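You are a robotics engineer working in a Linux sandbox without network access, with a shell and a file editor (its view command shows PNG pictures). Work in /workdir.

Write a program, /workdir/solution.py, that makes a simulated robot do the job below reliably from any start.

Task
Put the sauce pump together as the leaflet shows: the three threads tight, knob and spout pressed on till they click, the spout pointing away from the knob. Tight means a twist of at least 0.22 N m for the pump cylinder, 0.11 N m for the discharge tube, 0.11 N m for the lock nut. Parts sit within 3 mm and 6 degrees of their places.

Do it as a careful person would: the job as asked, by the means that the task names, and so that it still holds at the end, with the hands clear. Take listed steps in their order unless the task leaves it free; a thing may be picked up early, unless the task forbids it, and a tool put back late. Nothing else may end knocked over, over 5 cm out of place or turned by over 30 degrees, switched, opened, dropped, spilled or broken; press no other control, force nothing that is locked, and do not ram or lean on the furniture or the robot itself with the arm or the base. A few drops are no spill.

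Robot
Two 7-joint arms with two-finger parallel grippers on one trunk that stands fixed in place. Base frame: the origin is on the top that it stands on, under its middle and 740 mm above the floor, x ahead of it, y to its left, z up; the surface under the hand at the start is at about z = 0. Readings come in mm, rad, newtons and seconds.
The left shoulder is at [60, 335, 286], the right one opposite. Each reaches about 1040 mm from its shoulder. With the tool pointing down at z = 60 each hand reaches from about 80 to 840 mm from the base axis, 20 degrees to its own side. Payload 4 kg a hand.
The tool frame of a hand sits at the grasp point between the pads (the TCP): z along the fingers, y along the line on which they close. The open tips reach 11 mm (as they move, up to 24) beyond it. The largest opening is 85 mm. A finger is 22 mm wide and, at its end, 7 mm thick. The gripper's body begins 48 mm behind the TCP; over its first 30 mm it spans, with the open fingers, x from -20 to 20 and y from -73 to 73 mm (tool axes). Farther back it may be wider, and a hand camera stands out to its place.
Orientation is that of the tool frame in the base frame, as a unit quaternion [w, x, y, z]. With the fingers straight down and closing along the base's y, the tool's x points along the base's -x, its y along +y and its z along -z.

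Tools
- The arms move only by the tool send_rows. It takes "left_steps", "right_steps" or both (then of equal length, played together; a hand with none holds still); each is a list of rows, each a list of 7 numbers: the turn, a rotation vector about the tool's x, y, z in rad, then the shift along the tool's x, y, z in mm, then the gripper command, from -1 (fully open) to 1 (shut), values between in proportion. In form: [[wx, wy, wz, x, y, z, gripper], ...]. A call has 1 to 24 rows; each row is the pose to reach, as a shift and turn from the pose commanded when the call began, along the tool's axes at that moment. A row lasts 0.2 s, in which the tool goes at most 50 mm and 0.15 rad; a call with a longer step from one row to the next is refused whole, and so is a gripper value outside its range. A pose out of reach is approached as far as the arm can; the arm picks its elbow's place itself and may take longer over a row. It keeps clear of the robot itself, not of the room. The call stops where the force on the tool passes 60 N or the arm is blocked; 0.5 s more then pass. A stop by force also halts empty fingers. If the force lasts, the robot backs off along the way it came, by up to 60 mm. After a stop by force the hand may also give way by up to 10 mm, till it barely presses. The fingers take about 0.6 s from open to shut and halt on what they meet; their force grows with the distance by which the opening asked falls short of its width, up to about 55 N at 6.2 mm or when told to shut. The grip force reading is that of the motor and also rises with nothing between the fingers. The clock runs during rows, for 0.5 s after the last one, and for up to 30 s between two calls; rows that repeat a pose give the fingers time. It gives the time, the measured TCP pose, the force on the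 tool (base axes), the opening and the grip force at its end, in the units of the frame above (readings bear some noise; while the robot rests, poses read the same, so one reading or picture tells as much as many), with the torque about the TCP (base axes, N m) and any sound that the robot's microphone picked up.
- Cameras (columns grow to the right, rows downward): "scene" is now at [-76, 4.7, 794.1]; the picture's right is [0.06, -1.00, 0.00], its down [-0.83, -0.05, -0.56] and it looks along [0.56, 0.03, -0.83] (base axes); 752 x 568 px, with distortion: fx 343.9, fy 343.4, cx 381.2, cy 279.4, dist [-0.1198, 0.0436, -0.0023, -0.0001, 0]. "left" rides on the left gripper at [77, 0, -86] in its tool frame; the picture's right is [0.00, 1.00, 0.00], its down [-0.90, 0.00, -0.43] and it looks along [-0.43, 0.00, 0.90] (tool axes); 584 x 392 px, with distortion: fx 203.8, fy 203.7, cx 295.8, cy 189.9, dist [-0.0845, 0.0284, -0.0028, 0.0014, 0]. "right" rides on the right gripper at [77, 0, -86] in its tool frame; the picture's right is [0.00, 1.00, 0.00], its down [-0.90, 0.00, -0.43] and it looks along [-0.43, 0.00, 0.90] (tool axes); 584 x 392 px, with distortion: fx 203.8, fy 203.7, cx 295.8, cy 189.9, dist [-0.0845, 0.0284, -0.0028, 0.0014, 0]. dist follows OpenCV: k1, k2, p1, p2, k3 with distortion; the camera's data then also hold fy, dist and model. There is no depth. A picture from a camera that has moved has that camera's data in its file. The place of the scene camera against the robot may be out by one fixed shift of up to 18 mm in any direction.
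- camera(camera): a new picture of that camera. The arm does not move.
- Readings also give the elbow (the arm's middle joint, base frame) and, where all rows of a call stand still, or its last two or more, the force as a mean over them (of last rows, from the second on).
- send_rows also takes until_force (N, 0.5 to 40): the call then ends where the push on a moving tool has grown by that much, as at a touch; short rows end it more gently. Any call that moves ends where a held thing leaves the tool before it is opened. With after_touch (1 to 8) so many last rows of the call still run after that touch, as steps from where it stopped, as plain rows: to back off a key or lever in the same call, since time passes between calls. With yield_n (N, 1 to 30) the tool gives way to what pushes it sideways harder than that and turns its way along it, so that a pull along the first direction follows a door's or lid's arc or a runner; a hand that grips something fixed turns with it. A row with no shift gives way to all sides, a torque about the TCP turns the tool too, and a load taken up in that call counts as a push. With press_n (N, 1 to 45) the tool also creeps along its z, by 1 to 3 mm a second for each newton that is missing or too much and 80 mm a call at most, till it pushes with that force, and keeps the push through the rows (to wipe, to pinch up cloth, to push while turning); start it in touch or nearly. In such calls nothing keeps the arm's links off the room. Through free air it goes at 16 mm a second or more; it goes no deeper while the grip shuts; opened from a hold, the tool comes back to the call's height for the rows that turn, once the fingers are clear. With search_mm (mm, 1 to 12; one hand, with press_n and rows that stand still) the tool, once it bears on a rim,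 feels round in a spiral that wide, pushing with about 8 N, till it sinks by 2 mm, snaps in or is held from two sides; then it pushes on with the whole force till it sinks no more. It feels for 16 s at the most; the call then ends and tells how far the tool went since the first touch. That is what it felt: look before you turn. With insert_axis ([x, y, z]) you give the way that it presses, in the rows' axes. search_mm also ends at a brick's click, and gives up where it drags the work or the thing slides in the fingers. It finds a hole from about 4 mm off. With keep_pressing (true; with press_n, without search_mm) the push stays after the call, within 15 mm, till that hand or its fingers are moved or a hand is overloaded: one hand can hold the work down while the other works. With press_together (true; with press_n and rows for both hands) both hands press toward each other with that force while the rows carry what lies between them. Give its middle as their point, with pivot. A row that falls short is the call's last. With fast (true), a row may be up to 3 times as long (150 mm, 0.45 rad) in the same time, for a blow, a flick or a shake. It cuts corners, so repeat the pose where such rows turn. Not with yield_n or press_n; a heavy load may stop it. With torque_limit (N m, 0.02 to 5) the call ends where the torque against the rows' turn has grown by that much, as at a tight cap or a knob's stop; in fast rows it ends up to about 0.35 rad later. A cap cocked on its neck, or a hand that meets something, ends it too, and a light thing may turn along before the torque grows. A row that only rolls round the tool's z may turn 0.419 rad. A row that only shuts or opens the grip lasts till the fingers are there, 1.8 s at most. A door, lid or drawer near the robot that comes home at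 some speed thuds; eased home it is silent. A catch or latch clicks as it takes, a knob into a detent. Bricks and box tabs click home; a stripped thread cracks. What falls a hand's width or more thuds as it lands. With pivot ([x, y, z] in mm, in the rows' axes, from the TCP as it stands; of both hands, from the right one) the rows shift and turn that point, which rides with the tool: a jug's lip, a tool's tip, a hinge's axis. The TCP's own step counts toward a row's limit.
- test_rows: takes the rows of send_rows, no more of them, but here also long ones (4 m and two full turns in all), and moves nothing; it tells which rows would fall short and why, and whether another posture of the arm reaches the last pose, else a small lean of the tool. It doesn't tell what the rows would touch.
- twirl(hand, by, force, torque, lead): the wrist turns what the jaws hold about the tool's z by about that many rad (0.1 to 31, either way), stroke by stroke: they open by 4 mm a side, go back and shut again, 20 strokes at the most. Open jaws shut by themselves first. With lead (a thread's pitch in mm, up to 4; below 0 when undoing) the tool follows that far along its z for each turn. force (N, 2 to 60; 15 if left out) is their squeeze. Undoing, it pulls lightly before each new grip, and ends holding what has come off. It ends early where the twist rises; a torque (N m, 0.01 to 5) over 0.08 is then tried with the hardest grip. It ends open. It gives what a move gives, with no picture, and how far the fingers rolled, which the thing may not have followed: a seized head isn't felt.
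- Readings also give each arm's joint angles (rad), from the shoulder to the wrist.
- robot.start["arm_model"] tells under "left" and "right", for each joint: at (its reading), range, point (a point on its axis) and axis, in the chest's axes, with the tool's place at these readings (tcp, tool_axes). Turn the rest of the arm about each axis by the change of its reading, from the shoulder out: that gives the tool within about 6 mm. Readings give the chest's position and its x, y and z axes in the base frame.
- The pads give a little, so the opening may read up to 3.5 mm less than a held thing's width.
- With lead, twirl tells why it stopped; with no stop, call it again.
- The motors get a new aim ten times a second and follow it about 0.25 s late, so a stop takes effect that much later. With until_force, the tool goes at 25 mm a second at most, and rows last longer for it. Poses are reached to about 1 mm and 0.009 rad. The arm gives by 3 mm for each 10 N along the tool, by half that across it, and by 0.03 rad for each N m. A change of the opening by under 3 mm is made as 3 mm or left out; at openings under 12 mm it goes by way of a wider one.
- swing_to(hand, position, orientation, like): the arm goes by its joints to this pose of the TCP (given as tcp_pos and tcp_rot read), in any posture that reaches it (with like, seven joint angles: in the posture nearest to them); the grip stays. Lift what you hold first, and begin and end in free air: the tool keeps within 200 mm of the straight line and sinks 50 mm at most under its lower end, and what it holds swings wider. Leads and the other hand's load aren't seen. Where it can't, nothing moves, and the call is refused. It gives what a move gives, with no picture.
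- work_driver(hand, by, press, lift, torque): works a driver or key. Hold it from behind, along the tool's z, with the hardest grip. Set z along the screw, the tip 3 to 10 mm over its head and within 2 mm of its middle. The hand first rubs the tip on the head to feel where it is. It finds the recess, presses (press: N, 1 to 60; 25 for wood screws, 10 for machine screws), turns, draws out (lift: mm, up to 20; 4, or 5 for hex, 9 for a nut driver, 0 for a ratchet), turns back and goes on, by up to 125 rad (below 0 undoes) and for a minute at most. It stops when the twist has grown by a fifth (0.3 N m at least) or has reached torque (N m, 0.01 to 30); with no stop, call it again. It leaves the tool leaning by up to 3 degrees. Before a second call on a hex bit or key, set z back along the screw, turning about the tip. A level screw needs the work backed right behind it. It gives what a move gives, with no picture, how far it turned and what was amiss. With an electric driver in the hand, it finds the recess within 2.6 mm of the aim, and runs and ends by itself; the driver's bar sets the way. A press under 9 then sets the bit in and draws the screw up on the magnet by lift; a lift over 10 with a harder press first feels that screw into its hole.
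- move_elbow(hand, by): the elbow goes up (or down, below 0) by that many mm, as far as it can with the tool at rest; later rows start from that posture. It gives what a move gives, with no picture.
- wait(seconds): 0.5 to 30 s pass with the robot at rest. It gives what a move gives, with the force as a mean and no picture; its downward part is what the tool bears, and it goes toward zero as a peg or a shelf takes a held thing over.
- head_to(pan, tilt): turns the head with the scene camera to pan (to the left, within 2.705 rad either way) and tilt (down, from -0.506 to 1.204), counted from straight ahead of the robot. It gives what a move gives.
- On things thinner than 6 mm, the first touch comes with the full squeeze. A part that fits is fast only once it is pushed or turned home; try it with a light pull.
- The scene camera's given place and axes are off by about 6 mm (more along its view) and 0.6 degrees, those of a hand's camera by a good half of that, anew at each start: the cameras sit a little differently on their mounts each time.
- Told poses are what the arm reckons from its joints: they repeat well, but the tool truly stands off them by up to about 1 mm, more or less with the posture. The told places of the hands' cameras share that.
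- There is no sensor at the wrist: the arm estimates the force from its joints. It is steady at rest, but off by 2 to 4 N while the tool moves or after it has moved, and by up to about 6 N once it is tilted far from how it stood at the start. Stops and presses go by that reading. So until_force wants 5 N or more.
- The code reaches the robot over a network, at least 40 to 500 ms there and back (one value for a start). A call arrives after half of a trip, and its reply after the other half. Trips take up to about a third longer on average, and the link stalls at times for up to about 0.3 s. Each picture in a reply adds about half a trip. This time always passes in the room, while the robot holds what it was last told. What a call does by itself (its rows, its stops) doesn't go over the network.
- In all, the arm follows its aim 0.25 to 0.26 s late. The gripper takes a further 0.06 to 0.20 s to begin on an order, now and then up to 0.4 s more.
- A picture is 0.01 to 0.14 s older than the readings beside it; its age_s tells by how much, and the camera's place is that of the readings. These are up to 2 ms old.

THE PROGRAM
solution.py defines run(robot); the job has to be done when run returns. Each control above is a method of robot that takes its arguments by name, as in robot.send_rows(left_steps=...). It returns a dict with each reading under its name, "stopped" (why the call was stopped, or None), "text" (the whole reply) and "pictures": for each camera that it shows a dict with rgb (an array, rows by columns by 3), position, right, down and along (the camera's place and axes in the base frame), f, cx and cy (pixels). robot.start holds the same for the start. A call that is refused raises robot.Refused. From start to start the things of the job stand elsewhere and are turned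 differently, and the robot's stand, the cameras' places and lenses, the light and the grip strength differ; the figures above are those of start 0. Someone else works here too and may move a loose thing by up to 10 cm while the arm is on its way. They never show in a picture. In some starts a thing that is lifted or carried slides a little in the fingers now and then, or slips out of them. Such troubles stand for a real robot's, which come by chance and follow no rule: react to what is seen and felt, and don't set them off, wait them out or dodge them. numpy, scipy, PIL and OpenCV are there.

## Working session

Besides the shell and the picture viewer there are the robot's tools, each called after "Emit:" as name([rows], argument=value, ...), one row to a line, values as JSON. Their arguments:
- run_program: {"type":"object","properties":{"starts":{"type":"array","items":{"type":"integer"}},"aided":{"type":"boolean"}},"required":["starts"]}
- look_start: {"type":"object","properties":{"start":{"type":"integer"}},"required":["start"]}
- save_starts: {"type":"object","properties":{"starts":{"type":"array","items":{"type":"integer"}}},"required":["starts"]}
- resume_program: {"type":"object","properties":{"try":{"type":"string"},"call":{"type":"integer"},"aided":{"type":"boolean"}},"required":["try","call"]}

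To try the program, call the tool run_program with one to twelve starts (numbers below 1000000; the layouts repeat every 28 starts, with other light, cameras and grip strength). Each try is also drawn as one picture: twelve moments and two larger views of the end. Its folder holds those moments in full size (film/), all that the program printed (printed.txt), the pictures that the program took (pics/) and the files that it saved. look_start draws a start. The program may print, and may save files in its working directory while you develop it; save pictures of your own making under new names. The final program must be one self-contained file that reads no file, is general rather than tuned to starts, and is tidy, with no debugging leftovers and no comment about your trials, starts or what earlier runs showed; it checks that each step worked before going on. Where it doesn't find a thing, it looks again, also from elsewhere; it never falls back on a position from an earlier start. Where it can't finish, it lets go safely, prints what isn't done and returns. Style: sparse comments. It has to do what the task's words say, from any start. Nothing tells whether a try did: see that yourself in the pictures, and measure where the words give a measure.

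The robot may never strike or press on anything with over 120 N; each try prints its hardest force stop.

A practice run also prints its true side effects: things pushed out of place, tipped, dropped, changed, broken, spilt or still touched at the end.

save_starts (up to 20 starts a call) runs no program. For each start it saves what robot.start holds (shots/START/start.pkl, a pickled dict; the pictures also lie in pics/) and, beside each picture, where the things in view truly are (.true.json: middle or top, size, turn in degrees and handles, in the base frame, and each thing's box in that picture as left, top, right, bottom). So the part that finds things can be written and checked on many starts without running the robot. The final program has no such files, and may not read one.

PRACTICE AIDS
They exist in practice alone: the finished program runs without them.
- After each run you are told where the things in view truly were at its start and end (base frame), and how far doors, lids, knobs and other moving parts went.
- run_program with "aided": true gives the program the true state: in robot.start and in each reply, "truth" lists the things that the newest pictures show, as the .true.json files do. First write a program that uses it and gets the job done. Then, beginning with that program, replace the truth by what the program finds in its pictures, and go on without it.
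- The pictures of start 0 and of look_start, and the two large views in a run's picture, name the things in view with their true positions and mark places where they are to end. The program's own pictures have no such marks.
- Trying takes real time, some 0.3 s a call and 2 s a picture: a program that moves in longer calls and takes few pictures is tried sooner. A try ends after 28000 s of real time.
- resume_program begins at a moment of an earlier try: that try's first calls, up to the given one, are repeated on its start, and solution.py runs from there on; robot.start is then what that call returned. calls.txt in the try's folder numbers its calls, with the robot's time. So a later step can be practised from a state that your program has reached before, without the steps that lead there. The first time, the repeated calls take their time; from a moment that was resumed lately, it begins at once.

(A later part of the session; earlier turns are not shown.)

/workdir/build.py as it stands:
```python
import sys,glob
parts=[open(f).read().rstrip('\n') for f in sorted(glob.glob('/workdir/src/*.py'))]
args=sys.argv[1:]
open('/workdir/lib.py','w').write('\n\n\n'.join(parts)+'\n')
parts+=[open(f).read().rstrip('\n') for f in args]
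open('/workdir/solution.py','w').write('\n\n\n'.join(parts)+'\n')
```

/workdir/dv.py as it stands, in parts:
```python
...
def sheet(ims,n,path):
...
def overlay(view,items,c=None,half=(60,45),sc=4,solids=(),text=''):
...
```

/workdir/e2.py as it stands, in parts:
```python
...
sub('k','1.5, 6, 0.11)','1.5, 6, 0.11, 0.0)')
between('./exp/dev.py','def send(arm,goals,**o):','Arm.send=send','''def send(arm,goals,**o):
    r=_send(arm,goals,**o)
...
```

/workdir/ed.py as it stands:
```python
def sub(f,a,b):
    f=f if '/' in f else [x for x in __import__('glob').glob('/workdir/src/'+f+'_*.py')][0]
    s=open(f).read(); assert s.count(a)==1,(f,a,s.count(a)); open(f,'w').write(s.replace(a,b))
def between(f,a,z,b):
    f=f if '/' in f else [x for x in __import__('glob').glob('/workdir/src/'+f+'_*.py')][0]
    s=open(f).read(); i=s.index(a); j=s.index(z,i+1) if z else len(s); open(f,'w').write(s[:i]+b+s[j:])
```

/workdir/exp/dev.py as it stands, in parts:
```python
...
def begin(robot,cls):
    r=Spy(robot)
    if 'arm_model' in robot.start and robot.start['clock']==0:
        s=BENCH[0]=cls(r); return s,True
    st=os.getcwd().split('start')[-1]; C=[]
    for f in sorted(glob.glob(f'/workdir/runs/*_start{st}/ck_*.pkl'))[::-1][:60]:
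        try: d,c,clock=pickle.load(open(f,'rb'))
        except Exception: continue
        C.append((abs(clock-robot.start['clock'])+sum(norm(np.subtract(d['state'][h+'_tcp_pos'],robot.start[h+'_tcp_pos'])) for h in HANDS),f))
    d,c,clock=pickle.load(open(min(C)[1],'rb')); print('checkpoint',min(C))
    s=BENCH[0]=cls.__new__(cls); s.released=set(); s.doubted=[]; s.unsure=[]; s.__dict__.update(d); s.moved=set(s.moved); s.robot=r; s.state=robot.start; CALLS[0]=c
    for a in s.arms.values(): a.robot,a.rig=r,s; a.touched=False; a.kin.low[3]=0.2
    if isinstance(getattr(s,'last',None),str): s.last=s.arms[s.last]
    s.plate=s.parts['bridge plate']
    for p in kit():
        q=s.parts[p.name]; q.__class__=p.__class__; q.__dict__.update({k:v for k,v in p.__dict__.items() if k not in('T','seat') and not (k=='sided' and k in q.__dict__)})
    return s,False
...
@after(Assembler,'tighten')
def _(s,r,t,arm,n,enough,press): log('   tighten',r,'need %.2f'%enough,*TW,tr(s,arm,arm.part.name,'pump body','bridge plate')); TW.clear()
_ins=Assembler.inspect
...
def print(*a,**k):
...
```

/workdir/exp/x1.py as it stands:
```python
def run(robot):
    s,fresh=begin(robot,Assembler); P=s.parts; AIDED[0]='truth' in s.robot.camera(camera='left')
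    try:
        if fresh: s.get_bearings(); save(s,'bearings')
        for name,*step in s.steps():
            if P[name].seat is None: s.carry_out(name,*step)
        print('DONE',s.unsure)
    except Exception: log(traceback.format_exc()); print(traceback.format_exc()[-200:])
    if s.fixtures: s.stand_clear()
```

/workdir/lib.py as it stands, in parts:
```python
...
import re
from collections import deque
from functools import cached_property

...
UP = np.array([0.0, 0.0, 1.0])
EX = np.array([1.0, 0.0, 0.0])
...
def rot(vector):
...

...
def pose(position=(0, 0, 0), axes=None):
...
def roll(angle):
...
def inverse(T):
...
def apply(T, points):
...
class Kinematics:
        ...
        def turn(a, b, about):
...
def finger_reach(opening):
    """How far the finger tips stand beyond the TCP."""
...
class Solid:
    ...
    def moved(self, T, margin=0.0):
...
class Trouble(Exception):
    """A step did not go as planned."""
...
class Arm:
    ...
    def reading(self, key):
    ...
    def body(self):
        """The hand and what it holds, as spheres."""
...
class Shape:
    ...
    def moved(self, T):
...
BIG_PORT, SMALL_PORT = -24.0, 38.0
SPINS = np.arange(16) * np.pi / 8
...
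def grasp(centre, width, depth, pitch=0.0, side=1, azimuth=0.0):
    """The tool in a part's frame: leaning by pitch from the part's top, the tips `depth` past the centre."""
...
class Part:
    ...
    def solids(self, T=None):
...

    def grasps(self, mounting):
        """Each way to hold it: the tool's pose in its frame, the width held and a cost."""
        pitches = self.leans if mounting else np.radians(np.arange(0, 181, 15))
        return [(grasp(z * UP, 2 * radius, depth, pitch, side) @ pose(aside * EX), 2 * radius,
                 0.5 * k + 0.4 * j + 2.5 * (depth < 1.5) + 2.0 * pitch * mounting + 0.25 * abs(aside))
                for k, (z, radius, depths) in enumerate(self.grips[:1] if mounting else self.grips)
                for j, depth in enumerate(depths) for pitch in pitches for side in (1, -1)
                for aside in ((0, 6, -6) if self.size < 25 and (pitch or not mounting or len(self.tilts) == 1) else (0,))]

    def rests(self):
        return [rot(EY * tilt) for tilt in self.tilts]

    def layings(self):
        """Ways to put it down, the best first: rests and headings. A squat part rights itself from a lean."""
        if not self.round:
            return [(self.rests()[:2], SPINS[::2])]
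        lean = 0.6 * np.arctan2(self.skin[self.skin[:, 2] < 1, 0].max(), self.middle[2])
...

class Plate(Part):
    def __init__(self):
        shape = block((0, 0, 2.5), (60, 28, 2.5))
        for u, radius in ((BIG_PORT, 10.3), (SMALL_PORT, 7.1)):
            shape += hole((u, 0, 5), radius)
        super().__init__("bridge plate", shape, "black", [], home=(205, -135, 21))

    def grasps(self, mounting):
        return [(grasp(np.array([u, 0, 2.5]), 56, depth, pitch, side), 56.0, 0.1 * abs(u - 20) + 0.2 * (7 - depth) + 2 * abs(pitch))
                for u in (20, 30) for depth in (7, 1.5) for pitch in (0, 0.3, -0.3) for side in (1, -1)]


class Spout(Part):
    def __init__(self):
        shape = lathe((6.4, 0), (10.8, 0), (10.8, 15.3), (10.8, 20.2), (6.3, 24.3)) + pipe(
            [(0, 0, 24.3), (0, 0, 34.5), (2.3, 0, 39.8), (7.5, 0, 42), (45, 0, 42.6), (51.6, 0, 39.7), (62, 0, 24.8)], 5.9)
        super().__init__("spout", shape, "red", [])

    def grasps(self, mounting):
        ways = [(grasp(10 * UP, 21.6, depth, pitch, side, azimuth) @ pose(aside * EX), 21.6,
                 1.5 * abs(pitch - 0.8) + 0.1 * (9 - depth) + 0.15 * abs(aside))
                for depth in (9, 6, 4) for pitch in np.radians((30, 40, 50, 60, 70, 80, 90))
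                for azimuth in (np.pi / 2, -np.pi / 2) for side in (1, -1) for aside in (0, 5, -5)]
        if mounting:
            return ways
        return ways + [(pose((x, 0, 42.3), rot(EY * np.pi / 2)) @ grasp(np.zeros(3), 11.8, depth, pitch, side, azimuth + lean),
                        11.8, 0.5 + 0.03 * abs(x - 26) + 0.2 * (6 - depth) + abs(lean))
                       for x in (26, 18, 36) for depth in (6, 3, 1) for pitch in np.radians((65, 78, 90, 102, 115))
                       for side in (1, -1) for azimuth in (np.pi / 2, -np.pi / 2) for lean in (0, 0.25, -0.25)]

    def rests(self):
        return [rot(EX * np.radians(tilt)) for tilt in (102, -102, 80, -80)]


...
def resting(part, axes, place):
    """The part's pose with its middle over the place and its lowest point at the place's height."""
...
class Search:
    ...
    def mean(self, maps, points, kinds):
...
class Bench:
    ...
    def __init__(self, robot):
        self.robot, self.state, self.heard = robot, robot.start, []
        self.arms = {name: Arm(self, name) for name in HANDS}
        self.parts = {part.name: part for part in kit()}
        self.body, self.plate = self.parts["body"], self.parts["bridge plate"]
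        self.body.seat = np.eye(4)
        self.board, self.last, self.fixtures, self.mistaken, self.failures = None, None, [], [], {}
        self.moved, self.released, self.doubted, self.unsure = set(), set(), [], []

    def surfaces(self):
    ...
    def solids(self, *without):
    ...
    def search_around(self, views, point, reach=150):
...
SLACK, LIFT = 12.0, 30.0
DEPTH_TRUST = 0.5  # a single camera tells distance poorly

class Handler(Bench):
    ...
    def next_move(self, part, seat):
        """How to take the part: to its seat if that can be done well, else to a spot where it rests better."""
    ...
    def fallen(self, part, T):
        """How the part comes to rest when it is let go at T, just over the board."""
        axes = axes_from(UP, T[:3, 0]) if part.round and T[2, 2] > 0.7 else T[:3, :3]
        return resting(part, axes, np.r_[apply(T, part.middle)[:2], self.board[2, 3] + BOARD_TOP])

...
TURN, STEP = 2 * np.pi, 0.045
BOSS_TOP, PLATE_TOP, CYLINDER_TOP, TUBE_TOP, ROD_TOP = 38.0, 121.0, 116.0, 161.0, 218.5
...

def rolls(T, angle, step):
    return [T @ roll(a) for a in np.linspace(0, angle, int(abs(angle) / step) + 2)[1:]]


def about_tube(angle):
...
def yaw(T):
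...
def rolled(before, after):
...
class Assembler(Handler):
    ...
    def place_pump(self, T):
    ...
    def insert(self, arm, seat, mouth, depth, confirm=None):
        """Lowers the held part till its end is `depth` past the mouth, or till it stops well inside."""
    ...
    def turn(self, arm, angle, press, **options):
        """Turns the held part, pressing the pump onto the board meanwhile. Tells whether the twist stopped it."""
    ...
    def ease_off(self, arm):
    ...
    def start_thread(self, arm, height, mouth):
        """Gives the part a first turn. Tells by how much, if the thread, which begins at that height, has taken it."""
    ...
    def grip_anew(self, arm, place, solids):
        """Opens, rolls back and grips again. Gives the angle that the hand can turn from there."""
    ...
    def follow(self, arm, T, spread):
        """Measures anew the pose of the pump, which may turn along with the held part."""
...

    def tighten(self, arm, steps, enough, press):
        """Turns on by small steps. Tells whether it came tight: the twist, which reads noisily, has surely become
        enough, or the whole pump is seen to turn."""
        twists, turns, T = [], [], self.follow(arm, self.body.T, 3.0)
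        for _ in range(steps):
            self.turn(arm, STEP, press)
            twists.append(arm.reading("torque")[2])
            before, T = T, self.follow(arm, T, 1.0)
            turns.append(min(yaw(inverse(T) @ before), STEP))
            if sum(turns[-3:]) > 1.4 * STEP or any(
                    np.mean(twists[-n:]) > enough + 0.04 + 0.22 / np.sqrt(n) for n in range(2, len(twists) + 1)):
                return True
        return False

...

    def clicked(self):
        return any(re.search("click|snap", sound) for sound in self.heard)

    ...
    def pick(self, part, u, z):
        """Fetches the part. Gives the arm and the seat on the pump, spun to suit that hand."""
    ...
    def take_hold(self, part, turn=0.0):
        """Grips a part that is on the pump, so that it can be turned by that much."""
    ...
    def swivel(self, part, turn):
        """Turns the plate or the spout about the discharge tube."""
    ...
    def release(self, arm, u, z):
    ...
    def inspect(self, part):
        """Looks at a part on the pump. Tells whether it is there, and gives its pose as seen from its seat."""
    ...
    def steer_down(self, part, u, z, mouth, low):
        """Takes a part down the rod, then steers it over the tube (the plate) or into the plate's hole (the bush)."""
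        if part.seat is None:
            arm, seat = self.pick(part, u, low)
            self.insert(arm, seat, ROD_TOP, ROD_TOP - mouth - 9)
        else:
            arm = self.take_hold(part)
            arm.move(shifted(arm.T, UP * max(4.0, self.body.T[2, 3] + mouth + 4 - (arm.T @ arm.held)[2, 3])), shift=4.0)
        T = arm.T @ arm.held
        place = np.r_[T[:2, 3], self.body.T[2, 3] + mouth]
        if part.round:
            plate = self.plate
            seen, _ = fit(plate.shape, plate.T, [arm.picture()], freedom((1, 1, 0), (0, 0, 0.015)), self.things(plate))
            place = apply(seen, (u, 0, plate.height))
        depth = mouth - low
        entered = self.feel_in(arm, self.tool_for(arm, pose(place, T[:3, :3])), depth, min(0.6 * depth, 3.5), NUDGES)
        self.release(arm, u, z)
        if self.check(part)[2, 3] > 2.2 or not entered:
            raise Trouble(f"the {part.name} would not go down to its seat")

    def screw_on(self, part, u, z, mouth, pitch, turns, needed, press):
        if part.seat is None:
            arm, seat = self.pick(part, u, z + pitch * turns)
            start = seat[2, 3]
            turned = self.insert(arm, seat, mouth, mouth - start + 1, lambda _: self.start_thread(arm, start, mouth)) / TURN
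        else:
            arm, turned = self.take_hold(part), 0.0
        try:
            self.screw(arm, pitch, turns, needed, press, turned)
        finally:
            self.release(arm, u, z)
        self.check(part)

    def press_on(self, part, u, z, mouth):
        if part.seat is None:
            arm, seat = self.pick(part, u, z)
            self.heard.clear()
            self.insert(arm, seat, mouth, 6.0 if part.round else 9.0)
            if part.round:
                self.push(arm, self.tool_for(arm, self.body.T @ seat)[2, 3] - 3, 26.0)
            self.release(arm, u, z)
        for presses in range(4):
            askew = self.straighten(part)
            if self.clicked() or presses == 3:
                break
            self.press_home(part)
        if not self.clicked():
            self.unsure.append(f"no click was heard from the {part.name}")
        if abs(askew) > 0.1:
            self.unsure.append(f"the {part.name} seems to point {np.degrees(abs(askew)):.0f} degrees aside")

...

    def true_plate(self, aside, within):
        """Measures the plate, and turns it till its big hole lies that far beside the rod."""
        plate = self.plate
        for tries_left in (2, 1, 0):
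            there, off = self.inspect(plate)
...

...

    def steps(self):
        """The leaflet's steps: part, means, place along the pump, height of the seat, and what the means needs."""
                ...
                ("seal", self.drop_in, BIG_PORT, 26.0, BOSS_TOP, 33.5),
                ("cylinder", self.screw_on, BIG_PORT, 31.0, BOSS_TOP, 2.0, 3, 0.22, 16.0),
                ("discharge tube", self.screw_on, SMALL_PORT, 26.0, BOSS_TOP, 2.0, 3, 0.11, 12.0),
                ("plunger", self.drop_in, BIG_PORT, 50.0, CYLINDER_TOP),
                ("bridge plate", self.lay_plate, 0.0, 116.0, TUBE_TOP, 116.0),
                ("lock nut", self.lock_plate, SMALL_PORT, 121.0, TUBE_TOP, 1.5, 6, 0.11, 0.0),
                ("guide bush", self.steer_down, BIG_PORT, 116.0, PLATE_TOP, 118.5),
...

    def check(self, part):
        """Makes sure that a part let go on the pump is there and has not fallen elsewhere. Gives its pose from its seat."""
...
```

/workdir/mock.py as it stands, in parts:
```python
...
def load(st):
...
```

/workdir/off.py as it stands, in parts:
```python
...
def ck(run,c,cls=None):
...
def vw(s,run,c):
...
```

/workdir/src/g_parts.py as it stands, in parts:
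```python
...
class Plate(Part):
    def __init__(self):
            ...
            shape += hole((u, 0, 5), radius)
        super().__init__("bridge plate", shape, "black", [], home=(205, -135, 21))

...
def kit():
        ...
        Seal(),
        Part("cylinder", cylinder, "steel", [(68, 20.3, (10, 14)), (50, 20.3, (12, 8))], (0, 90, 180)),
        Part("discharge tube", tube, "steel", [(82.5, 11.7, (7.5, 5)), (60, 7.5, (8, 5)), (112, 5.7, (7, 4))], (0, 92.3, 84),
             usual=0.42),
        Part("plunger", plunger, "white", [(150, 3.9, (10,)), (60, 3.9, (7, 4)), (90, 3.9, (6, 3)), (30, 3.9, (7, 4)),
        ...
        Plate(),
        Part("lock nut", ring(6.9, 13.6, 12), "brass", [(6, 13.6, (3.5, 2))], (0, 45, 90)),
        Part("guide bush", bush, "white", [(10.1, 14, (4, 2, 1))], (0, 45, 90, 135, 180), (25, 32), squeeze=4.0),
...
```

```bash
cd /workdir && cat src/h_search.py; cat dv.py | head -40
```

```text
def open_pixels(view, solids):
    """1 where the picture shows the table or what lies on it, 0 where one of the solids is in the way."""
    rows, columns = view.rgb.shape[:2]
    uv = np.stack(np.meshgrid(np.arange(1, columns, 3.0), np.arange(1, rows, 3.0)), 2)
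    rays = cv2.undistortPoints(((uv - view.centre) / view.focal).reshape(-1, 1, 2), np.eye(3), view.dist)[:, 0]
    rays, eye = np.column_stack([rays, np.ones(len(rays))]) @ view.place[:3, :3].T, view.eye
    ground = eye + rays * (eye[2] / np.maximum(-rays[:, 2:], 0.2))
    free = rays[:, 2] < -0.2
    for solid in solids:
        free[free] = ~solid.hides(ground[free], eye, 2.5)
    return cv2.resize(free.reshape(uv.shape[:2]).astype(np.float32), (columns, rows))


def resting(part, axes, place):
    """The part's pose with its middle over the place and its lowest point at the place's height."""
    lowest = (part.skin @ axes.T)[:, 2].min() if not isinstance(part, Ball) else (axes @ part.middle)[2] - part.size
    return pose(place - (axes @ part.middle) * (1, 1, 0) - lowest * UP, axes)


class Search:
    """Edges and colours of several views, gathered on level planes, in which outlines are tried everywhere."""

    CELL, STEP, LEVELS, BINS, RIM = 2.0, 6.0, 11, 8, 46

    def __init__(self, views, board, known, low, high):
        self.board = board
        self.grid = np.stack(np.meshgrid(*[np.arange(a, b, self.CELL) for a, b in zip(low, high)], [0.0]), -1)[:, :, 0]
        rows, columns = self.grid.shape[:2]
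        rims = [bar((*(BOARD_MIDDLE + BOARD_HALF * a), 8), (*(BOARD_MIDDLE + BOARD_HALF * b), 8), 0.5, 4).moved(board)
                for a, b in (((1, 1), (1, -1)), ((1, -1), (-1, -1)), ((-1, -1), (-1, 1)), ((-1, 1), (1, 1)))]
        layers = [(v, open_pixels(v, v.blinds + known), open_pixels(v, rims)) for v in views]
        self.edges = np.zeros((self.LEVELS, self.BINS, rows + 2 * self.RIM, columns + 2 * self.RIM), np.int8)
        self.colours = np.zeros((self.LEVELS, len(COLOURS)) + self.edges.shape[2:], np.int8)
        inner = np.s_[self.RIM:-self.RIM, self.RIM:-self.RIM]
        for level in range(self.LEVELS):
            points = apply(board, self.grid + UP * level * self.STEP).astype(np.float32)
            total = sum(self.contribution(points, *layer) for layer in layers)
            mean = total[..., 1:3] / (total[..., :1] + 0.02)
            for k in range(self.BINS):
                angle = 2 * np.pi * k / self.BINS
                along = cv2.GaussianBlur(mean[..., 0] * np.cos(angle) + mean[..., 1] * np.sin(angle), (0, 0), 0.6)
                self.edges[level, k][inner] = 100 * np.clip(along, -0.15, 0.6)
            self.colours[level][(slice(None), *inner)] = np.moveaxis(total[..., 4:] / (total[..., 3:4] + 0.02), 2, 0) / 2.55

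    def contribution(self, points, view, free, off_rims):
        coarse = points[::4, ::4]
        way = view.eye - coarse
        far = np.linalg.norm(way, axis=2)
        wide = np.stack(np.meshgrid(np.arange(points.shape[1]) / 4, np.arange(points.shape[0]) / 4), 2).astype(np.float32)
        spread = cv2.remap(np.dstack([view.project(coarse), (way[..., 2] / far) ** 4 * (250 / far) ** 2]).astype(np.float32),
                           wide, None, cv2.INTER_LINEAR, borderMode=cv2.BORDER_REPLICATE)
        uv = np.ascontiguousarray(spread[..., :2])
        weight = cv2.erode(cv2.remap(free, uv, None, cv2.INTER_LINEAR), np.ones((3, 3))) * spread[..., 2]
        tones = sample(view.tones, uv)
        gx, gy = (cv2.Sobel(tones, cv2.CV_32F, *d, scale=0.125) for d in ((1, 0), (0, 1)))
        scale = 1 / ((gx * gx + gy * gy).sum(2) + 0.035**2)
        ones, trust = np.ones_like(weight), sample(off_rims, uv)
        found = [trust, (gy * gy - gx * gx).sum(2) * scale * trust, -2 * (gx * gy).sum(2) * scale * trust]
        return np.dstack(found + [ones, cv2.remap(view.colours, uv, None, cv2.INTER_NEAREST)]) * weight[..., None]

    def mean(self, maps, points, kinds):
        rows, columns = self.grid.shape[:2]
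        total = np.zeros((rows, columns), np.int16)
        cells = np.round(points / (self.CELL, self.CELL, self.STEP)).astype(int) + (self.RIM, self.RIM, 0)
        for (x, y, level), kind in zip(cells, kinds):
            total += maps[min(level, self.LEVELS - 1), kind, y:y + rows, x:x + columns]
        return total * np.float32(0.01 / len(points))

    def proposals(self, part, count):
        """The likeliest few poses of the part for each way that it can rest."""
        outside = (np.abs(self.grid[..., :2] - BOARD_MIDDLE) - BOARD_HALF).max(axis=2)
        surfaces = [(BOARD_TOP, outside < 0.5 * part.size), (0.0, outside > -0.5 * part.size)]
        inner, found = part.core, []
        for rest in part.rests():
            base = resting(part, rest, np.zeros(3))
            shape = part.shape.moved(base)
            points, tangents, _ = shape.edges(UP * 3000)
            if (points[:, 2] < 54).sum() < 12:
                points, tangents = shape.creases[:, :3], shape.creases[:, 3:6]
            keep = thinned(np.flatnonzero(points[:, 2] < 54), 70)
            points, slopes = points[keep], np.arctan2(tangents[keep, 1], tangents[keep, 0])
            inside = apply(base, inner)
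            inside = inside[inside[:, 2] < 54]
            turns = 1 if part.round and abs(rest[2, 2]) > 0.99 else int(1.3 * part.size) + 4
            best, poses, which = np.zeros(outside.shape, np.float32), [], np.zeros(outside.shape, np.int16)
            for yaw in np.linspace(0, 2 * np.pi, turns, endpoint=False):
                bins = np.round((slopes + yaw) * self.BINS / np.pi).astype(int) % self.BINS
                for height, allowed in surfaces:
                    T = pose(UP * height, rot(UP * yaw))
                    tint = self.mean(self.colours, apply(T, inside), [COLOURS.index(part.colour)] * len(inside))
                    outline = self.mean(self.edges, apply(T, points), bins)
                    score = (0.3 * tint**2 if part.colour == "wire" else (outline + 0.03) * (0.1 + tint)) * allowed
                    which[score > best] = len(poses)
                    best = np.maximum(best, score)
                    poses.append(T @ base)
            peaks = np.argwhere((best == cv2.dilate(best, np.ones((7, 7)))) & (best > 0.02))
            peaks = sorted(map(tuple, peaks), key=lambda at: -best[at])[:count]
            found += [(best[at], self.board @ pose(self.grid[at]) @ poses[which[at]]) for at in peaks]
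        top = max((score for score, _ in found), default=0)
        return [T for score, T in found if score > 0.3 * top]


def tint(part, T, views, solids):
    """How far the pictures show the part's colour where it would be."""
    points, seen = apply(T, part.core), []
    for view in views:
        uv = view.project(points[view.sees(points, solids)]).round().astype(int)
        seen += list(view.colours[uv[:, 1], uv[:, 0], COLOURS.index(part.colour)])
    return float(np.sum(seen)) / 255 / (len(seen) + 1)


def hover(part, T, board):
    """How far the part's lowest point is over the board or the table."""
    points = apply(inverse(board) @ T, part.skin if not isinstance(part, Ball) else [part.middle])
    ground = BOARD_TOP * (np.abs(points[:, :2] - BOARD_MIDDLE) < BOARD_HALF - 2).all(axis=1)
    return (points[:, 2] - ground).min() - part.size * isinstance(part, Ball)


def settle_on(part, T, views, solids, spread, board):
    """Fits a resting part near T to the views. Gives its pose and its likeness, about 1 for the real thing."""
    points, chosen = apply(T, part.core), []
    for view in sorted(views, key=lambda v: norm(v.eye - points.mean(axis=0))):
        if len(chosen) < 4 and view.sees(points, solids, 10).mean() > 0.35:
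            chosen.append(view)
    if isinstance(part, Ball):
        turns = np.zeros((6, 0))
    elif part.round:
        flat = abs(T[2, 2]) > 0.99 and part.height > 0.8 * part.size
        turn = spread * (0.012 if flat else min(0.06, 2.0 / part.size))
        turns = freedom(0, (turn, turn, 0), T[:3, :3])
    else:
        turns = freedom(0, spread * 0.035)
    T, support = fit(part.shape, T, chosen, np.hstack([freedom((spread, spread, min(spread, 3.0))), turns]), solids, layer=part.layer)
    space = hover(part, T, board)
    if chosen and 0.8 < abs(space) and space < 4:
        sight = unit(sum(unit(view.eye - apply(T, part.middle)) for view in chosen))
        down = fit(part.shape, shifted(T, -space * sight / max(sight[2], 0.5)), chosen,
                   np.hstack([freedom((1.5, 1.5, 0.2)), 0.3 * turns]), solids, layer=part.layer, tries=200)
        T, support = down if space < -1.5 or down[1] > 0.88 * support else (T, support)
    mirrors = part.colour == "steel" and part.round and abs(T[2, 2]) > 0.98
    return T, support * (0.25 + 0.75 * max(tint(part, T, chosen, solids), 0.65 * mirrors)) / part.usual


def try_rests(part, found, views, solids, board):
    """Tries the fit again with a round part resting in each of its ways."""
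    T = found[0]
    turns = np.arctan2(T[1, 2], T[0, 2]) + SPINS[::4]
    place = np.r_[apply(T, part.middle)[:2], apply(T, part.skin)[:, 2].min() - hover(part, T, board)]
    for rest in part.rests() if part.round and not isinstance(part, Ball) else ():
        for turn in turns if abs(rest[2, 2]) < 0.99 else turns[:1]:
            rival = settle_on(part, resting(part, rot(UP * turn) @ rest, place), views, solids, 3.0, board)
            found = rival if rival[1] > found[1] + 0.06 else found
    return found


def polish(part, found, views, solids, tries, board):
    """Tries the fit again from turned poses, for a part that leans on something."""
    rng = np.random.default_rng(2)
    for _ in range(0 if isinstance(part, Ball) else tries):
        T = found[0]
        start = motion(np.r_[0, 0, 0, rng.normal(size=3) * min(0.4, 9 / part.size)], apply(T, part.middle)) @ T
        found = max(found, settle_on(part, start, views, solids, 3.5, board), key=lambda f: f[1])
    return found


def find_board(view):
    """The board's rough pose, from its colour; it may be the wrong way round."""
    grid = np.stack(np.meshgrid(np.arange(0, 1100, 3.0), np.arange(-600, 600, 3.0), [BOARD_TOP]), -1)[:, :, 0]
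    hue, depth, light = np.moveaxis(cv2.cvtColor(sample(view.rgb, view.project(grid)), cv2.COLOR_RGB2HSV), 2, 0)
    mask = cv2.morphologyEx(np.uint8((hue > 15) & (hue < 38) & (depth > 120) & (light > 40)), cv2.MORPH_OPEN, np.ones((3, 3)))
    count, labels, stats, _ = cv2.connectedComponentsWithStats(mask)
    if count < 2:
        return None
    centre, size, angle = cv2.minAreaRect(grid[labels == 1 + np.argmax(stats[1:, 4])][:, :2].astype(np.float32))
    if np.abs(np.sort(size)[::-1] - 2 * BOARD_HALF).max() > 45:
        return None
    return pose((*centre, 0), rot(UP * np.radians((angle + 90 * (size[0] < size[1])) % 180))) @ pose((*-BOARD_MIDDLE, 0))


def find_leaflet(view, board, views):
    """The leaflet's pose behind the board, roughly from the scene's view and then from the others."""
    poses = np.array([board @ pose((u, v, 0), rot(UP * yaw)) for u in range(-200, 201, 12) for v in range(220, 340, 8)
                      for yaw in np.arange(-0.4, 0.41, 0.04)], np.float32)
    points, tangents, _ = LEAFLET.edges(apply(inverse(board @ pose((0, 270, 0))), view.eye))
    keep = thinned(np.arange(len(points)), 70)
    tones, scores = cv2.GaussianBlur(view.tones[..., 0], (0, 0), 1.5), []
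    for batch in np.array_split(poses, 20):
        uv, ahead = (view.project(p @ batch[:, :3, :3].transpose(0, 2, 1) + batch[:, None, :3, 3])
                     for p in (points[keep], points[keep] + tangents[keep]))
        across = 2.5 * unit(ahead - uv)[..., ::-1] * (1, -1)
        scores.append(np.minimum(np.abs(sample(tones, uv + across) - sample(tones, uv - across)), 0.15).mean(axis=1))
    rough = poses[np.argsort(-np.concatenate(scores))[:24:4]].astype(float)
    return max((fit(LEAFLET, T, views, freedom((18, 14, 0), (0, 0, 0.03))) for T in rough), key=lambda f: f[1])
from lib import *
import pickle
def proj(p,P):
    d=np.asarray(P,float)-p['position']; x=d@p['right']; y=d@p['down']; z=np.maximum(d@p['along'],1e-3)
    x=x/z;y=y/z;k1,k2,p1,p2,k3=p['dist'];r=x*x+y*y;s=1+r*(k1+k2*r)
    return np.stack([p['f']*(x*s+2*p1*x*y+p2*(r+2*x*x))+p['cx'],p['fy']*(y*s+p1*(r+2*y*y)+2*p2*x*y)+p['cy']],-1)
def rect(p,o,a,b,ar,br,sc,grid=20):
    A,B=np.meshgrid(np.arange(ar[0],ar[1],1/sc),np.arange(br[0],br[1],1/sc))
    uv=proj(p,o+A[...,None]*a+B[...,None]*b).astype(np.float32)
    im=cv2.remap(p['rgb'][...,::-1].copy(),uv[...,0],uv[...,1],cv2.INTER_CUBIC)
    if grid:
        ov=im.copy()
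        for t in range(-1000,1000,grid):
            if ar[0]<t<ar[1]:
                x=int((t-ar[0])*sc); cv2.line(ov,(x,0),(x,9999),(0,255,0),1); cv2.putText(im,str(t),(x-8,12),0,.35,(0,255,255)); cv2.putText(ov,str(t),(x-8,12),0,.35,(0,255,255))
            if br[0]<t<br[1]:
                y=int((t-br[0])*sc); cv2.line(ov,(0,y),(9999,y),(0,255,0),1); cv2.putText(im,str(t),(0,y+4),0,.35,(0,255,255)); cv2.putText(ov,str(t),(0,y+4),0,.35,(0,255,255))
        im=cv2.addWeighted(im,.75,ov,.25,0)
    return im
def sheet(ims,n,path):
    h=max(i.shape[0] for i in ims); w=max(i.shape[1] for i in ims)
    ims=[cv2.copyMakeBorder(i,0,h-i.shape[0],0,w-i.shape[1],0) for i in ims]
    while len(ims)%n: ims.append(ims[0]*0)
    cv2.imwrite(path,np.vstack([np.hstack(ims[j:j+n]) for j in range(0,len(ims),n)]))
class FakeArm:
    def __init__(s,name,mount): s.name=name; s.mount=mount; s.correction=np.eye(4); s.width=85
def load(path):
    D=pickle.load(open(path,'rb')); A={h:FakeArm(h,D['mount'][h]) for h in HANDS}; V=[]
    for s in D['shots']:
        A[s['hand']].width=s['width']; v=View(s['p'],A[s['hand']]); v.tag=s.get('tag','survey'); V.append(v)
    return D,A,V
def overlay(view,items,c=None,half=(60,45),sc=4,solids=(),text=''):
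    if c is None: x0,y0=0,0; im=view.rgb[...,::-1]
    else:
        x,y=np.clip(np.int32(view.project(np.array(c,float))),0,[583,391]); x0,y0=x-half[0],y-half[1]
        im=cv2.copyMakeBorder(view.rgb[...,::-1],300,300,300,300,0)[y0+300:y0+300+2*half[1],x0+300:x0+300+2*half[0]]
    im=cv2.resize(im,None,fx=sc,fy=sc,interpolation=cv2.INTER_CUBIC)
    for k,(shape,T) in enumerate(items):
        p,_,_=shape.edges(apply(inverse(T),view.eye)); p=apply(T,p)
        if not len(p): continue
```

```bash
cd /workdir && export OMP_NUM_THREADS=1 OPENBLAS_NUM_THREADS=1 && sed -i 's/20.3, (12, 8))\], (0, 90, 180)),/20.3, (12, 8))], (0, 90, 180), squeeze=12.0),/; s/             usual=0.42),/             squeeze=12.0, usual=0.42),/; s/home=(205, -135, 21))/home=(205, -135, 21), squeeze=12.0)/; s/(0, 45, 90)),$/(0, 45, 90), squeeze=12.0),/' src/g_parts.py && grep -n "squeeze=12" src/g_parts.py | cut -c1-160 && python3 build.py && ls runs/057_start87/vw | sort -n | awk '$1+0>640 && $1+0<670' | tr '\n' ' ' && cat > t_p.py <<'EOF'
from off import *
s=ck('057_start87',634); p=s.plate; p.T=None
import os
C=[c for c in range(645,655) if os.path.exists(f'runs/057_start87/vw/{c}.pkl')]
V=[vw(s,'057_start87',c) for c in C]
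s.search_around(V,np.array([368,168,0.]),200)
T=inverse(s.board)@p.T; print(T, apply(T,p.middle), np.degrees(np.arccos(T[2,2])))
pickle.dump(p.T,open('v/p87.pkl','wb'))
sheet([overlay(v,[(p.shape,p.T)],p.centre,(80,60),3) for v in V],3,'v/a.png')
T=inverse(s.board)@pickle.load(open('v/p86.pkl','rb')); print(T, apply(T,p.middle), np.degrees(np.arccos(T[2,2])))
EOF
python3 t_p.py
```

```text
113:        super().__init__("bridge plate", shape, "black", [], home=(205, -135, 21), squeeze=12.0)
175:        Part("cylinder", cylinder, "steel", [(68, 20.3, (10, 14)), (50, 20.3, (12, 8))], (0, 90, 180), squeeze=12.0),
177:             squeeze=12.0, usual=0.42),
181:        Part("lock nut", ring(6.9, 13.6, 12), "brass", [(6, 13.6, (3.5, 2))], (0, 45, 90), squeeze=12.0),
650.pkl 652.pkl 654.pkl 658.pkl 660.pkl 662.pkl 665.pkl 667.pkl 669.pkl [[  0.94  -0.32  -0.06 208.49]
 [  0.33   0.93   0.19 -44.58]
 [ -0.    -0.2    0.98  17.37]
 [  0.     0.     0.     1.  ]] [208.32 -44.12  19.82] 11.366522816129647
[[  0.02  -0.97   0.25 109.69]
 [  1.     0.03   0.04  36.15]
 [ -0.05   0.25   0.97  21.29]
 [  0.     0.     0.     1.  ]] [110.32  36.25  23.71] 14.591348802165843
```

View /workdir/v/a.png

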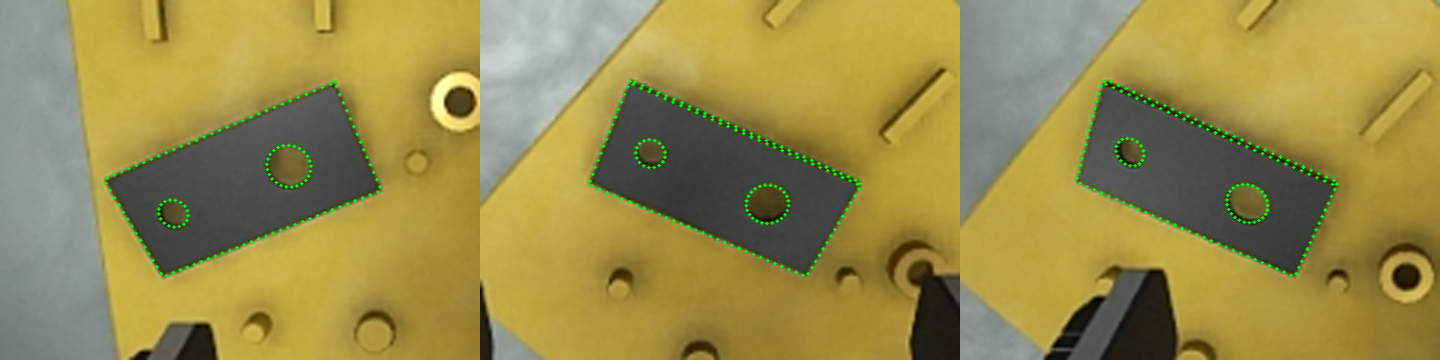

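```bash
cd /workdir && export OMP_NUM_THREADS=1 OPENBLAS_NUM_THREADS=1 && cat > e3.py <<'EOF'
from ed import *
between('g','''    def grasps(self, mounting):
        return [(grasp(np.array([u, 0, 2.5])''','class Spout(Part):','''    def grasps(self, mounting):
        """To be mounted it is held square. Where it leans on something, it can be taken askew and laid flat."""
        if mounting:
            return [(grasp(np.array([u, 0, 2.5]), 56, depth, pitch, side), 56.0, 0.1 * abs(u - 20) + 0.2 * (7 - depth) + 2 * abs(pitch))
                    for u in (20, 30) for depth in (7, 1.3) for pitch in (0, 0.3, -0.3) for side in (1, -1)]
        widths = 56 * np.cos(self.ASKEW) + 5 * np.sin(np.abs(self.ASKEW))
        return [(pose((u, 0, 2.5), rot(-askew * EX)) @ grasp(np.zeros(3), width, depth + 28 * np.sin(abs(askew)), pitch, side),
                 width, 0.02 * abs(u) + 1.3 - depth + 6 * abs(askew) + 2 * abs(pitch))
                for askew, width in zip(self.ASKEW, widths) for u in (0, 20, -20, 40, -40) for depth in (1.3, 0.4)
                for pitch in (0, 0.2, -0.2) for side in (1, -1)]

    def layings(self):
        return [([rot(askew * EX) for askew in self.ASKEW], SPINS[::4])]


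''')
sub('g','''class Plate(Part):
''','''class Plate(Part):
    ASKEW = (0.0, 0.13, -0.13, 0.26, -0.26, 0.4, -0.4)

''')
sub('j','if part.round and T[2, 2] > 0.7 else T[:3, :3]','if T[2, 2] > 0.7 else T[:3, :3]')
EOF
python3 e3.py && python3 build.py && cat > t_p.py <<'EOF'
from off import *
import time
def test(s,T,tag):
    p=s.plate; p.T=T; seat=s.body.T@pose((0,0,116)); t=time.time(); s.moved=set()
    try:
        (arm,way,T0,end),final=s.next_move(p,seat); G=T0@way[0]
        x=f'{arm.name} final {final} w {way[1]:.1f} tooltilt {np.degrees(np.arccos(-G[2,2])):.0f} at {apply(way[0],UP*finger_reach(way[1]))}'
        if not final:
            p.T=s.fallen(p,end); s.moved.add(p.name); x+=f' end {apply(inverse(s.board)@end,p.middle)} t{np.degrees(np.arccos(end[2,2])):.0f}'
            (arm,way,T0,end),final=s.next_move(p,seat); x+=f' -> {arm.name} {final}'
    except Trouble as e: x=str(e)
    print(tag,x,f'{time.time()-t:.0f}s',flush=True)
s=ck('057_start87',634)
for a in s.arms.values(): a.part=None
test(s,pickle.load(open('v/p87.pkl','rb')),'87')
s6=ck('052_start86',456); test(s6,pickle.load(open('v/p86.pkl','rb')),'86')
rng=np.random.default_rng(0)
for k in range(10):
    ax,ay=[(0,0),(0.1,0),(-.35,0),(.45,0),(0,.1),(0,-.15),(.15,.1),(-.2,-.1),(0,0),(0,0)][k]
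    uv=(rng.uniform(60,220),rng.uniform(-100,30)) if k<8 else (rng.uniform(100,220),-230)
    T=resting(s.plate,rot(UP*rng.uniform(0,6.3))@rot((ax,ay,0)),apply(s.board,(*uv,12*(k<8))))
    test(s,T,f'{ax} {ay} {np.round(uv)}')
EOF
python3 t_p.py
```

```text
87 right final False w 56.2 tooltilt 4 at [ 0.    0.52 -1.5 ] end [-132.    -18.     22.11] t7 -> right True 10s
86 right final False w 56.0 tooltilt 15 at [-40.    0.    1.2] end [-144.    42.    18.5] t0 -> right True 10s
0 0 [162. -65.] right final False w 56.0 tooltilt 0 at [-20.    0.    1.2] end [-132.   -18.    18.5] t0 -> right True 11s
0.1 0 [63.  6.] right final False w 56.0 tooltilt 6 at [-40.    0.    2.1] end [-132.     54.     25.61] t15 -> right True 11s
-0.35 0 [157.  -5.] right final False w 55.4 tooltilt 5 at [ 0.    1.95 -4.84] end [-132.    -18.     25.61] t15 -> right True 9s
0.45 0 [210.   6.] right final False w 53.5 tooltilt 3 at [20.   -4.4  -7.91] end [-132.    -18.     29.21] t23 -> right True 9s
0 0.1 [197. -96.] right final True w 56.0 tooltilt 6 at [30.   0.   1.2] 0s
0 -0.15 [88. 12.] right final True w 56.0 tooltilt 9 at [20.   0.  -4.5] 0s
0.15 0.1 [108. -45.] right final False w 56.0 tooltilt 10 at [-40.    0.    1.2] end [-132.   -18.    18.5] t0 -> right True 11s
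-0.2 -0.1 [ 80. -13.] no hand can take the bridge plate 7s
0 0 [ 174. -230.] left final True w 56.0 tooltilt 0 at [20.   0.   1.2] 0s
0 0 [ 220. -230.] left final True w 56.0 tooltilt 0 at [20.   0.   1.2] 0s
```

```bash
cd /workdir && export OMP_NUM_THREADS=1 OPENBLAS_NUM_THREADS=1 && cat > e4.py <<'EOF'
from ed import *
sub('a','from collections import deque\n','from collections import deque, namedtuple\n')
sub('j','DEPTH_TRUST = 0.5','DEPTH_TRUST = 0.3')
sub('k','''

def rolls(T,''','''
# needed: the least twist. press: the push that keeps the pump still. more: steps turned on once it feels tight.
Thread = namedtuple("Thread", "pitch turns needed press more")
CYLINDER_THREAD, TUBE_THREAD = Thread(2.0, 3, 0.22, 16.0, 2), Thread(2.0, 3, 0.11, 12.0, 10)
NUT_THREAD = Thread(1.5, 6, 0.11, 0.0, 0)  # under a push the fingers would slide down and drag the plate


def rolls(T,''')
between('k','    def tighten(','    def clicked(','''    def tighten(self, arm, thread, steps, enough):
        """Turns on by small steps. Tells whether it came tight: the twist, which reads noisily, has surely become
        enough, or the whole pump is seen to turn."""
        twists, turns, tight, T = [], [], False, self.follow(arm, self.body.T, 3.0)
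        while len(twists) < steps:
            self.turn(arm, STEP, thread.press)
            twists.append(arm.reading("torque")[2])
            before, T = T, self.follow(arm, T, 1.0)
            turns.append(min(yaw(inverse(T) @ before), 0.8 * STEP))
            if sum(turns[-3:]) > 1.3 * STEP:
                return True
            if not tight and any(np.mean(twists[-n:]) > enough + 0.04 + 0.22 / np.sqrt(n) for n in range(2, len(twists) + 1)):
                tight, steps = True, len(twists) + thread.more
        return tight

    def screw(self, arm, thread, turned):
        """Turns the held part down its thread, stroke by stroke, till it is tight."""
        others, idle, stops = self.solids(), [0.08], 0
        top = np.r_[(arm.T @ arm.held)[:2, 3], arm.T[2, 3] + 1]
        for _ in range(50):
            room = self.grip_anew(arm, top - UP * thread.pitch * min(turned, thread.turns), others)
            start, left, tight = arm.T, (thread.turns - turned) * TURN, False
            if left > 0.6 and stops < 2:
                stopped = self.turn(arm, min(room - 0.1, left - 0.4, 5.9), thread.press, torque_limit=0.35)
                stops = stops + 1 if stopped or arm.reading("torque")[2] > 0.33 else 0
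                idle += [] if stops else [arm.reading("torque")[2]]
            else:
                steps, stops = min(max(int(room / STEP) - 2 - thread.more, 8), 14 if left > 0.6 else 45), 0
                tight = self.tighten(arm, thread, steps, max(thread.needed, 0.2 * (left > 1)) + np.median(idle))
            turned += rolled(start, arm.T) / TURN
            if thread.press:
                self.ease_off(arm)
            if tight:
                return
            if turned > thread.turns + 1.5:
                break
        raise Trouble(f"the {arm.part.name} did not come tight")

''')
between('k','    def screw_on(','    def press_on(','''    def screw_on(self, part, u, z, mouth, thread):
        if part.seat is None:
            arm, seat = self.pick(part, u, z + thread.pitch * thread.turns)
            start = seat[2, 3]
            turned = self.insert(arm, seat, mouth, mouth - start + 1, lambda _: self.start_thread(arm, start, mouth)) / TURN
        else:
            arm, turned = self.take_hold(part), 0.0
        try:
            self.screw(arm, thread, turned)
        finally:
            self.release(arm, u, z)
        self.check(part)

''')
sub('k','2.0, 3, 0.22, 16.0)','CYLINDER_THREAD)')
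sub('k','2.0, 3, 0.11, 12.0)','TUBE_THREAD)')
sub('k','1.5, 6, 0.11, 0.0)','NUT_THREAD)')
sub('k','''            self.insert(arm, seat, ROD_TOP, ROD_TOP - mouth - 9)
''','''            self.insert(arm, seat if part.round else about_tube(0.02) @ seat, ROD_TOP, ROD_TOP - mouth - 9)
''')
between('k','    def true_plate(','    def steps(','''    def true_plate(self, low, high, margin):
        """Measures how far the plate's big hole lies beside the rod. Tells whether it had to be turned into that range."""
        plate, turned = self.plate, False
        for tries_left in (2, 1, 0):
            there, off = self.inspect(plate)
            if not there:
                break
            plate.seat = plate.seat @ pose(off[:3, 3] * (1, 1, 0)) @ roll(yaw(off))
            self.place_pump(self.body.T)
            aside = apply(plate.seat, BIG_PORT * EX)[1]
            if low < aside < high or not tries_left:
                break
            self.swivel(plate, (aside - np.clip(aside, low + margin, high - margin)) / (SMALL_PORT - BIG_PORT))
            turned = True
        return turned

    def lay_plate(self, part, *how):
        """The lock nut will take the plate round a little, so it is laid a little the other way."""
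        self.steer_down(part, *how)
        self.true_plate(-2.9, -0.9, 1.0)

    def lock_plate(self, part, *how):
        if not self.locked:
            self.screw_on(part, *how)
            self.locked = True
        if self.true_plate(-2.3, 2.3, 1.3):
            self.unsure.append("the plate had to be turned after it was locked, which may have eased the discharge tube")

''')
sub('i','''        self.moved, self.released, self.doubted, self.unsure = set(), set(), [], []
''','''        self.moved, self.released, self.doubted, self.unsure, self.locked = set(), set(), [], [], False
''')
sub('./exp/dev.py',"def _(s,r,t,arm,n,enough,press):","def _(s,r,t,arm,th,n,enough):")
sub('./exp/dev.py',"s.unsure=[]; s.__dict__","s.unsure=[]; s.locked=False; s.__dict__")
EOF
python3 e4.py && python3 build.py exp/dev.py exp/x1.py && cat mock.py | head -70; cat mk.py
```

```text
"""kinematic dry run of the whole job from a bearings checkpoint: planning, travel and clearances only"""
import sys,glob,time,pickle,traceback,re,types
import lib; from lib import *
sys.modules['solmod']=lib
np.set_printoptions(suppress=True,precision=1,linewidth=200)
OUT=[]; CUR=['']
def say(*a): OUT.append(' '.join(map(str,a)))
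class Robot:
    class Refused(Exception): pass
    def __init__(r,s): r.s=s; r.st=dict(s.state); r.st['text']=''; r.block={h:0 for h in HANDS}; r.hits={}
    def put(r,h,q,T):
        r.st=st=dict(r.st); k=r.s.arms[h].kin
        st[h+'_joint angles']=q; st[h+'_tcp_pos']=T[:3,3].copy(); st[h+'_tcp_rot']=np.roll(Rotation.from_matrix(T[:3,:3]).as_quat(),1); st[h+'_elbow']=k.forward(q[None])[1][0,3]
        st[h+'_wrist_force']=np.zeros(3); st[h+'_torque']=np.zeros(3); st['stopped']=None
    def watch(r,a,path,Q):
        s=r.s; fn=[f.name for f in traceback.extract_stack() if f.filename.endswith('lib.py') and f.name not in('send','move','command','grip','settle')][-1]
        near=[p for p in s.parts.values() if p.T is not None and p.name==CUR[0]]
        c=clearance(carried(hand_spheres(max(a.opening,r.block[a.name])),path),s.solids(*near)).min()
        cl=clearance(a.links(Q),s.solids()).min()
        cp=clearance(carried(np.pad(apply(a.held,a.part.skin),((0,0),(0,1))),path),s.fixtures+s.clutter()+(s.things()if fn=='travel' else [])).min() if a.part else 9
        for kind,v,lim in(('hand',c,0),('link',cl,0),('load',cp,-1.5)):
            if v<lim: key=(CUR[0],fn,kind); r.hits[key]=min(r.hits.get(key,0),round(v,1))
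    def send_rows(r,**k):
        h='left' if 'left_steps' in k else 'right'; a=r.s.arms[h]; rows=k[h+'_steps']; q=a.q; prev=a.aim; path=[]; Q=[]; T=a.T; ok=[True]
        for row in rows:
            G=a.aim@pose(row[3:6],rot(row[:3]))
            for f in (0.5,1):
                g=blend(prev,G,f); qq,ok=a.kin.solve(g[None],q,4); q=qq[0]; T=g if ok[0] else a.kin.forward(qq)[0][0]; path.append(T); Q.append(q)
            prev=G
        if not ok[0] and gap(T,G)[0]>4: r.hits[(CUR[0],[f.name for f in traceback.extract_stack() if f.filename.endswith('lib.py') and f.name not in('send','move','command','grip','settle')][-1],'short')]=round(gap(T,G)[0])
        r.watch(a,np.array(path),np.array(Q)); r.put(h,q,T); w=42.6*(1-rows[-1][6])
        r.st[h+'_grip_width']=max(w,r.block[h]); r.st['clock']+=0.2*len(rows)+0.9; return r.st
    def move_elbow(r,hand,by):
        a=r.s.arms[hand]; q,ok=a.kin.solve(a.T[None],a.q,40,0.5); r.put(hand,q[0],a.T); r.st['clock']+=2; return r.st
    def swing_to(r,hand,position,orientation,like):
        r.put(hand,np.array(like),pose(position,Rotation.from_quat(np.roll(orientation,-1)).as_matrix())); r.st['clock']+=8; say('   swing',CUR[0],hand); return r.st
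def wrap(cls,name,f):
    old=getattr(cls,name); setattr(cls,name,lambda s,*a,**k:f(old,s,*a,**k))
Arm.picture=lambda a:types.SimpleNamespace()
def examine(s,part,views):
    part.T=s.levelled(part); return True
Handler.examine=examine
Handler.measure_held=lambda s,a,v:1
Handler.look_again=lambda s,p:None
Assembler.sight_pump=lambda s,v:0
Assembler.sight_mouth=lambda s,*a:np.zeros(3)
lib.fit=lambda shape,T,*a,**k:(T,0.7); lib.tint=lambda *a:1
Assembler.true_plate=lambda s,*a:False
Assembler.holds_fast=lambda s,a:True
Assembler.tighten=lambda s,*a:True
def probe(s,arm,entry,depth): arm.move(shifted(entry,2*UP),shifted(entry,-depth*UP)); return depth
Assembler.probe=probe
def push(s,arm,lowest,limit):
    arm.move(shifted(arm.aim,UP*(lowest+3-arm.aim[2,3])))
    if limit>40: s.heard.append('snap')
Assembler.push=push
def close_on(old,s,arm,part,way): s.robot.block[arm.name]=way[1]; return old(s,arm,part,way)
wrap(Handler,'close_on',close_on)
def let_go(old,s,arm): s.robot.block[arm.name]=0; return old(s,arm)
wrap(Handler,'let_go',let_go)
def study(old,s,arm,*a,**k):
    V=old(s,arm,*a,**k)
    if len(V)<2: say('   views',len(V),CUR[0],traceback.extract_stack()[-3].name)
    return V
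wrap(Bench,'study',study)
PL=[]
def nm(old,s,part,seat):
    t=time.process_time(); r=old(s,part,seat); (arm,way,T,end),final=r; tl=lambda M:round(np.degrees(np.arccos(np.clip(M[2,2],-1,1))))
    PL.append(f"{arm.name[0]}{tl(T)}>{'F' if final else tl(end)}p{180-tl(way[0])}"+('!%.0fs'%(time.process_time()-t) if time.process_time()-t>8 else '')); return r
wrap(Handler,'next_move',nm)
import mock,sys
from multiprocessing import Pool
for r in Pool(2).imap(mock.go,[int(a) for a in sys.argv[1:] if a[0]!='-']): print(r,flush=True)
```

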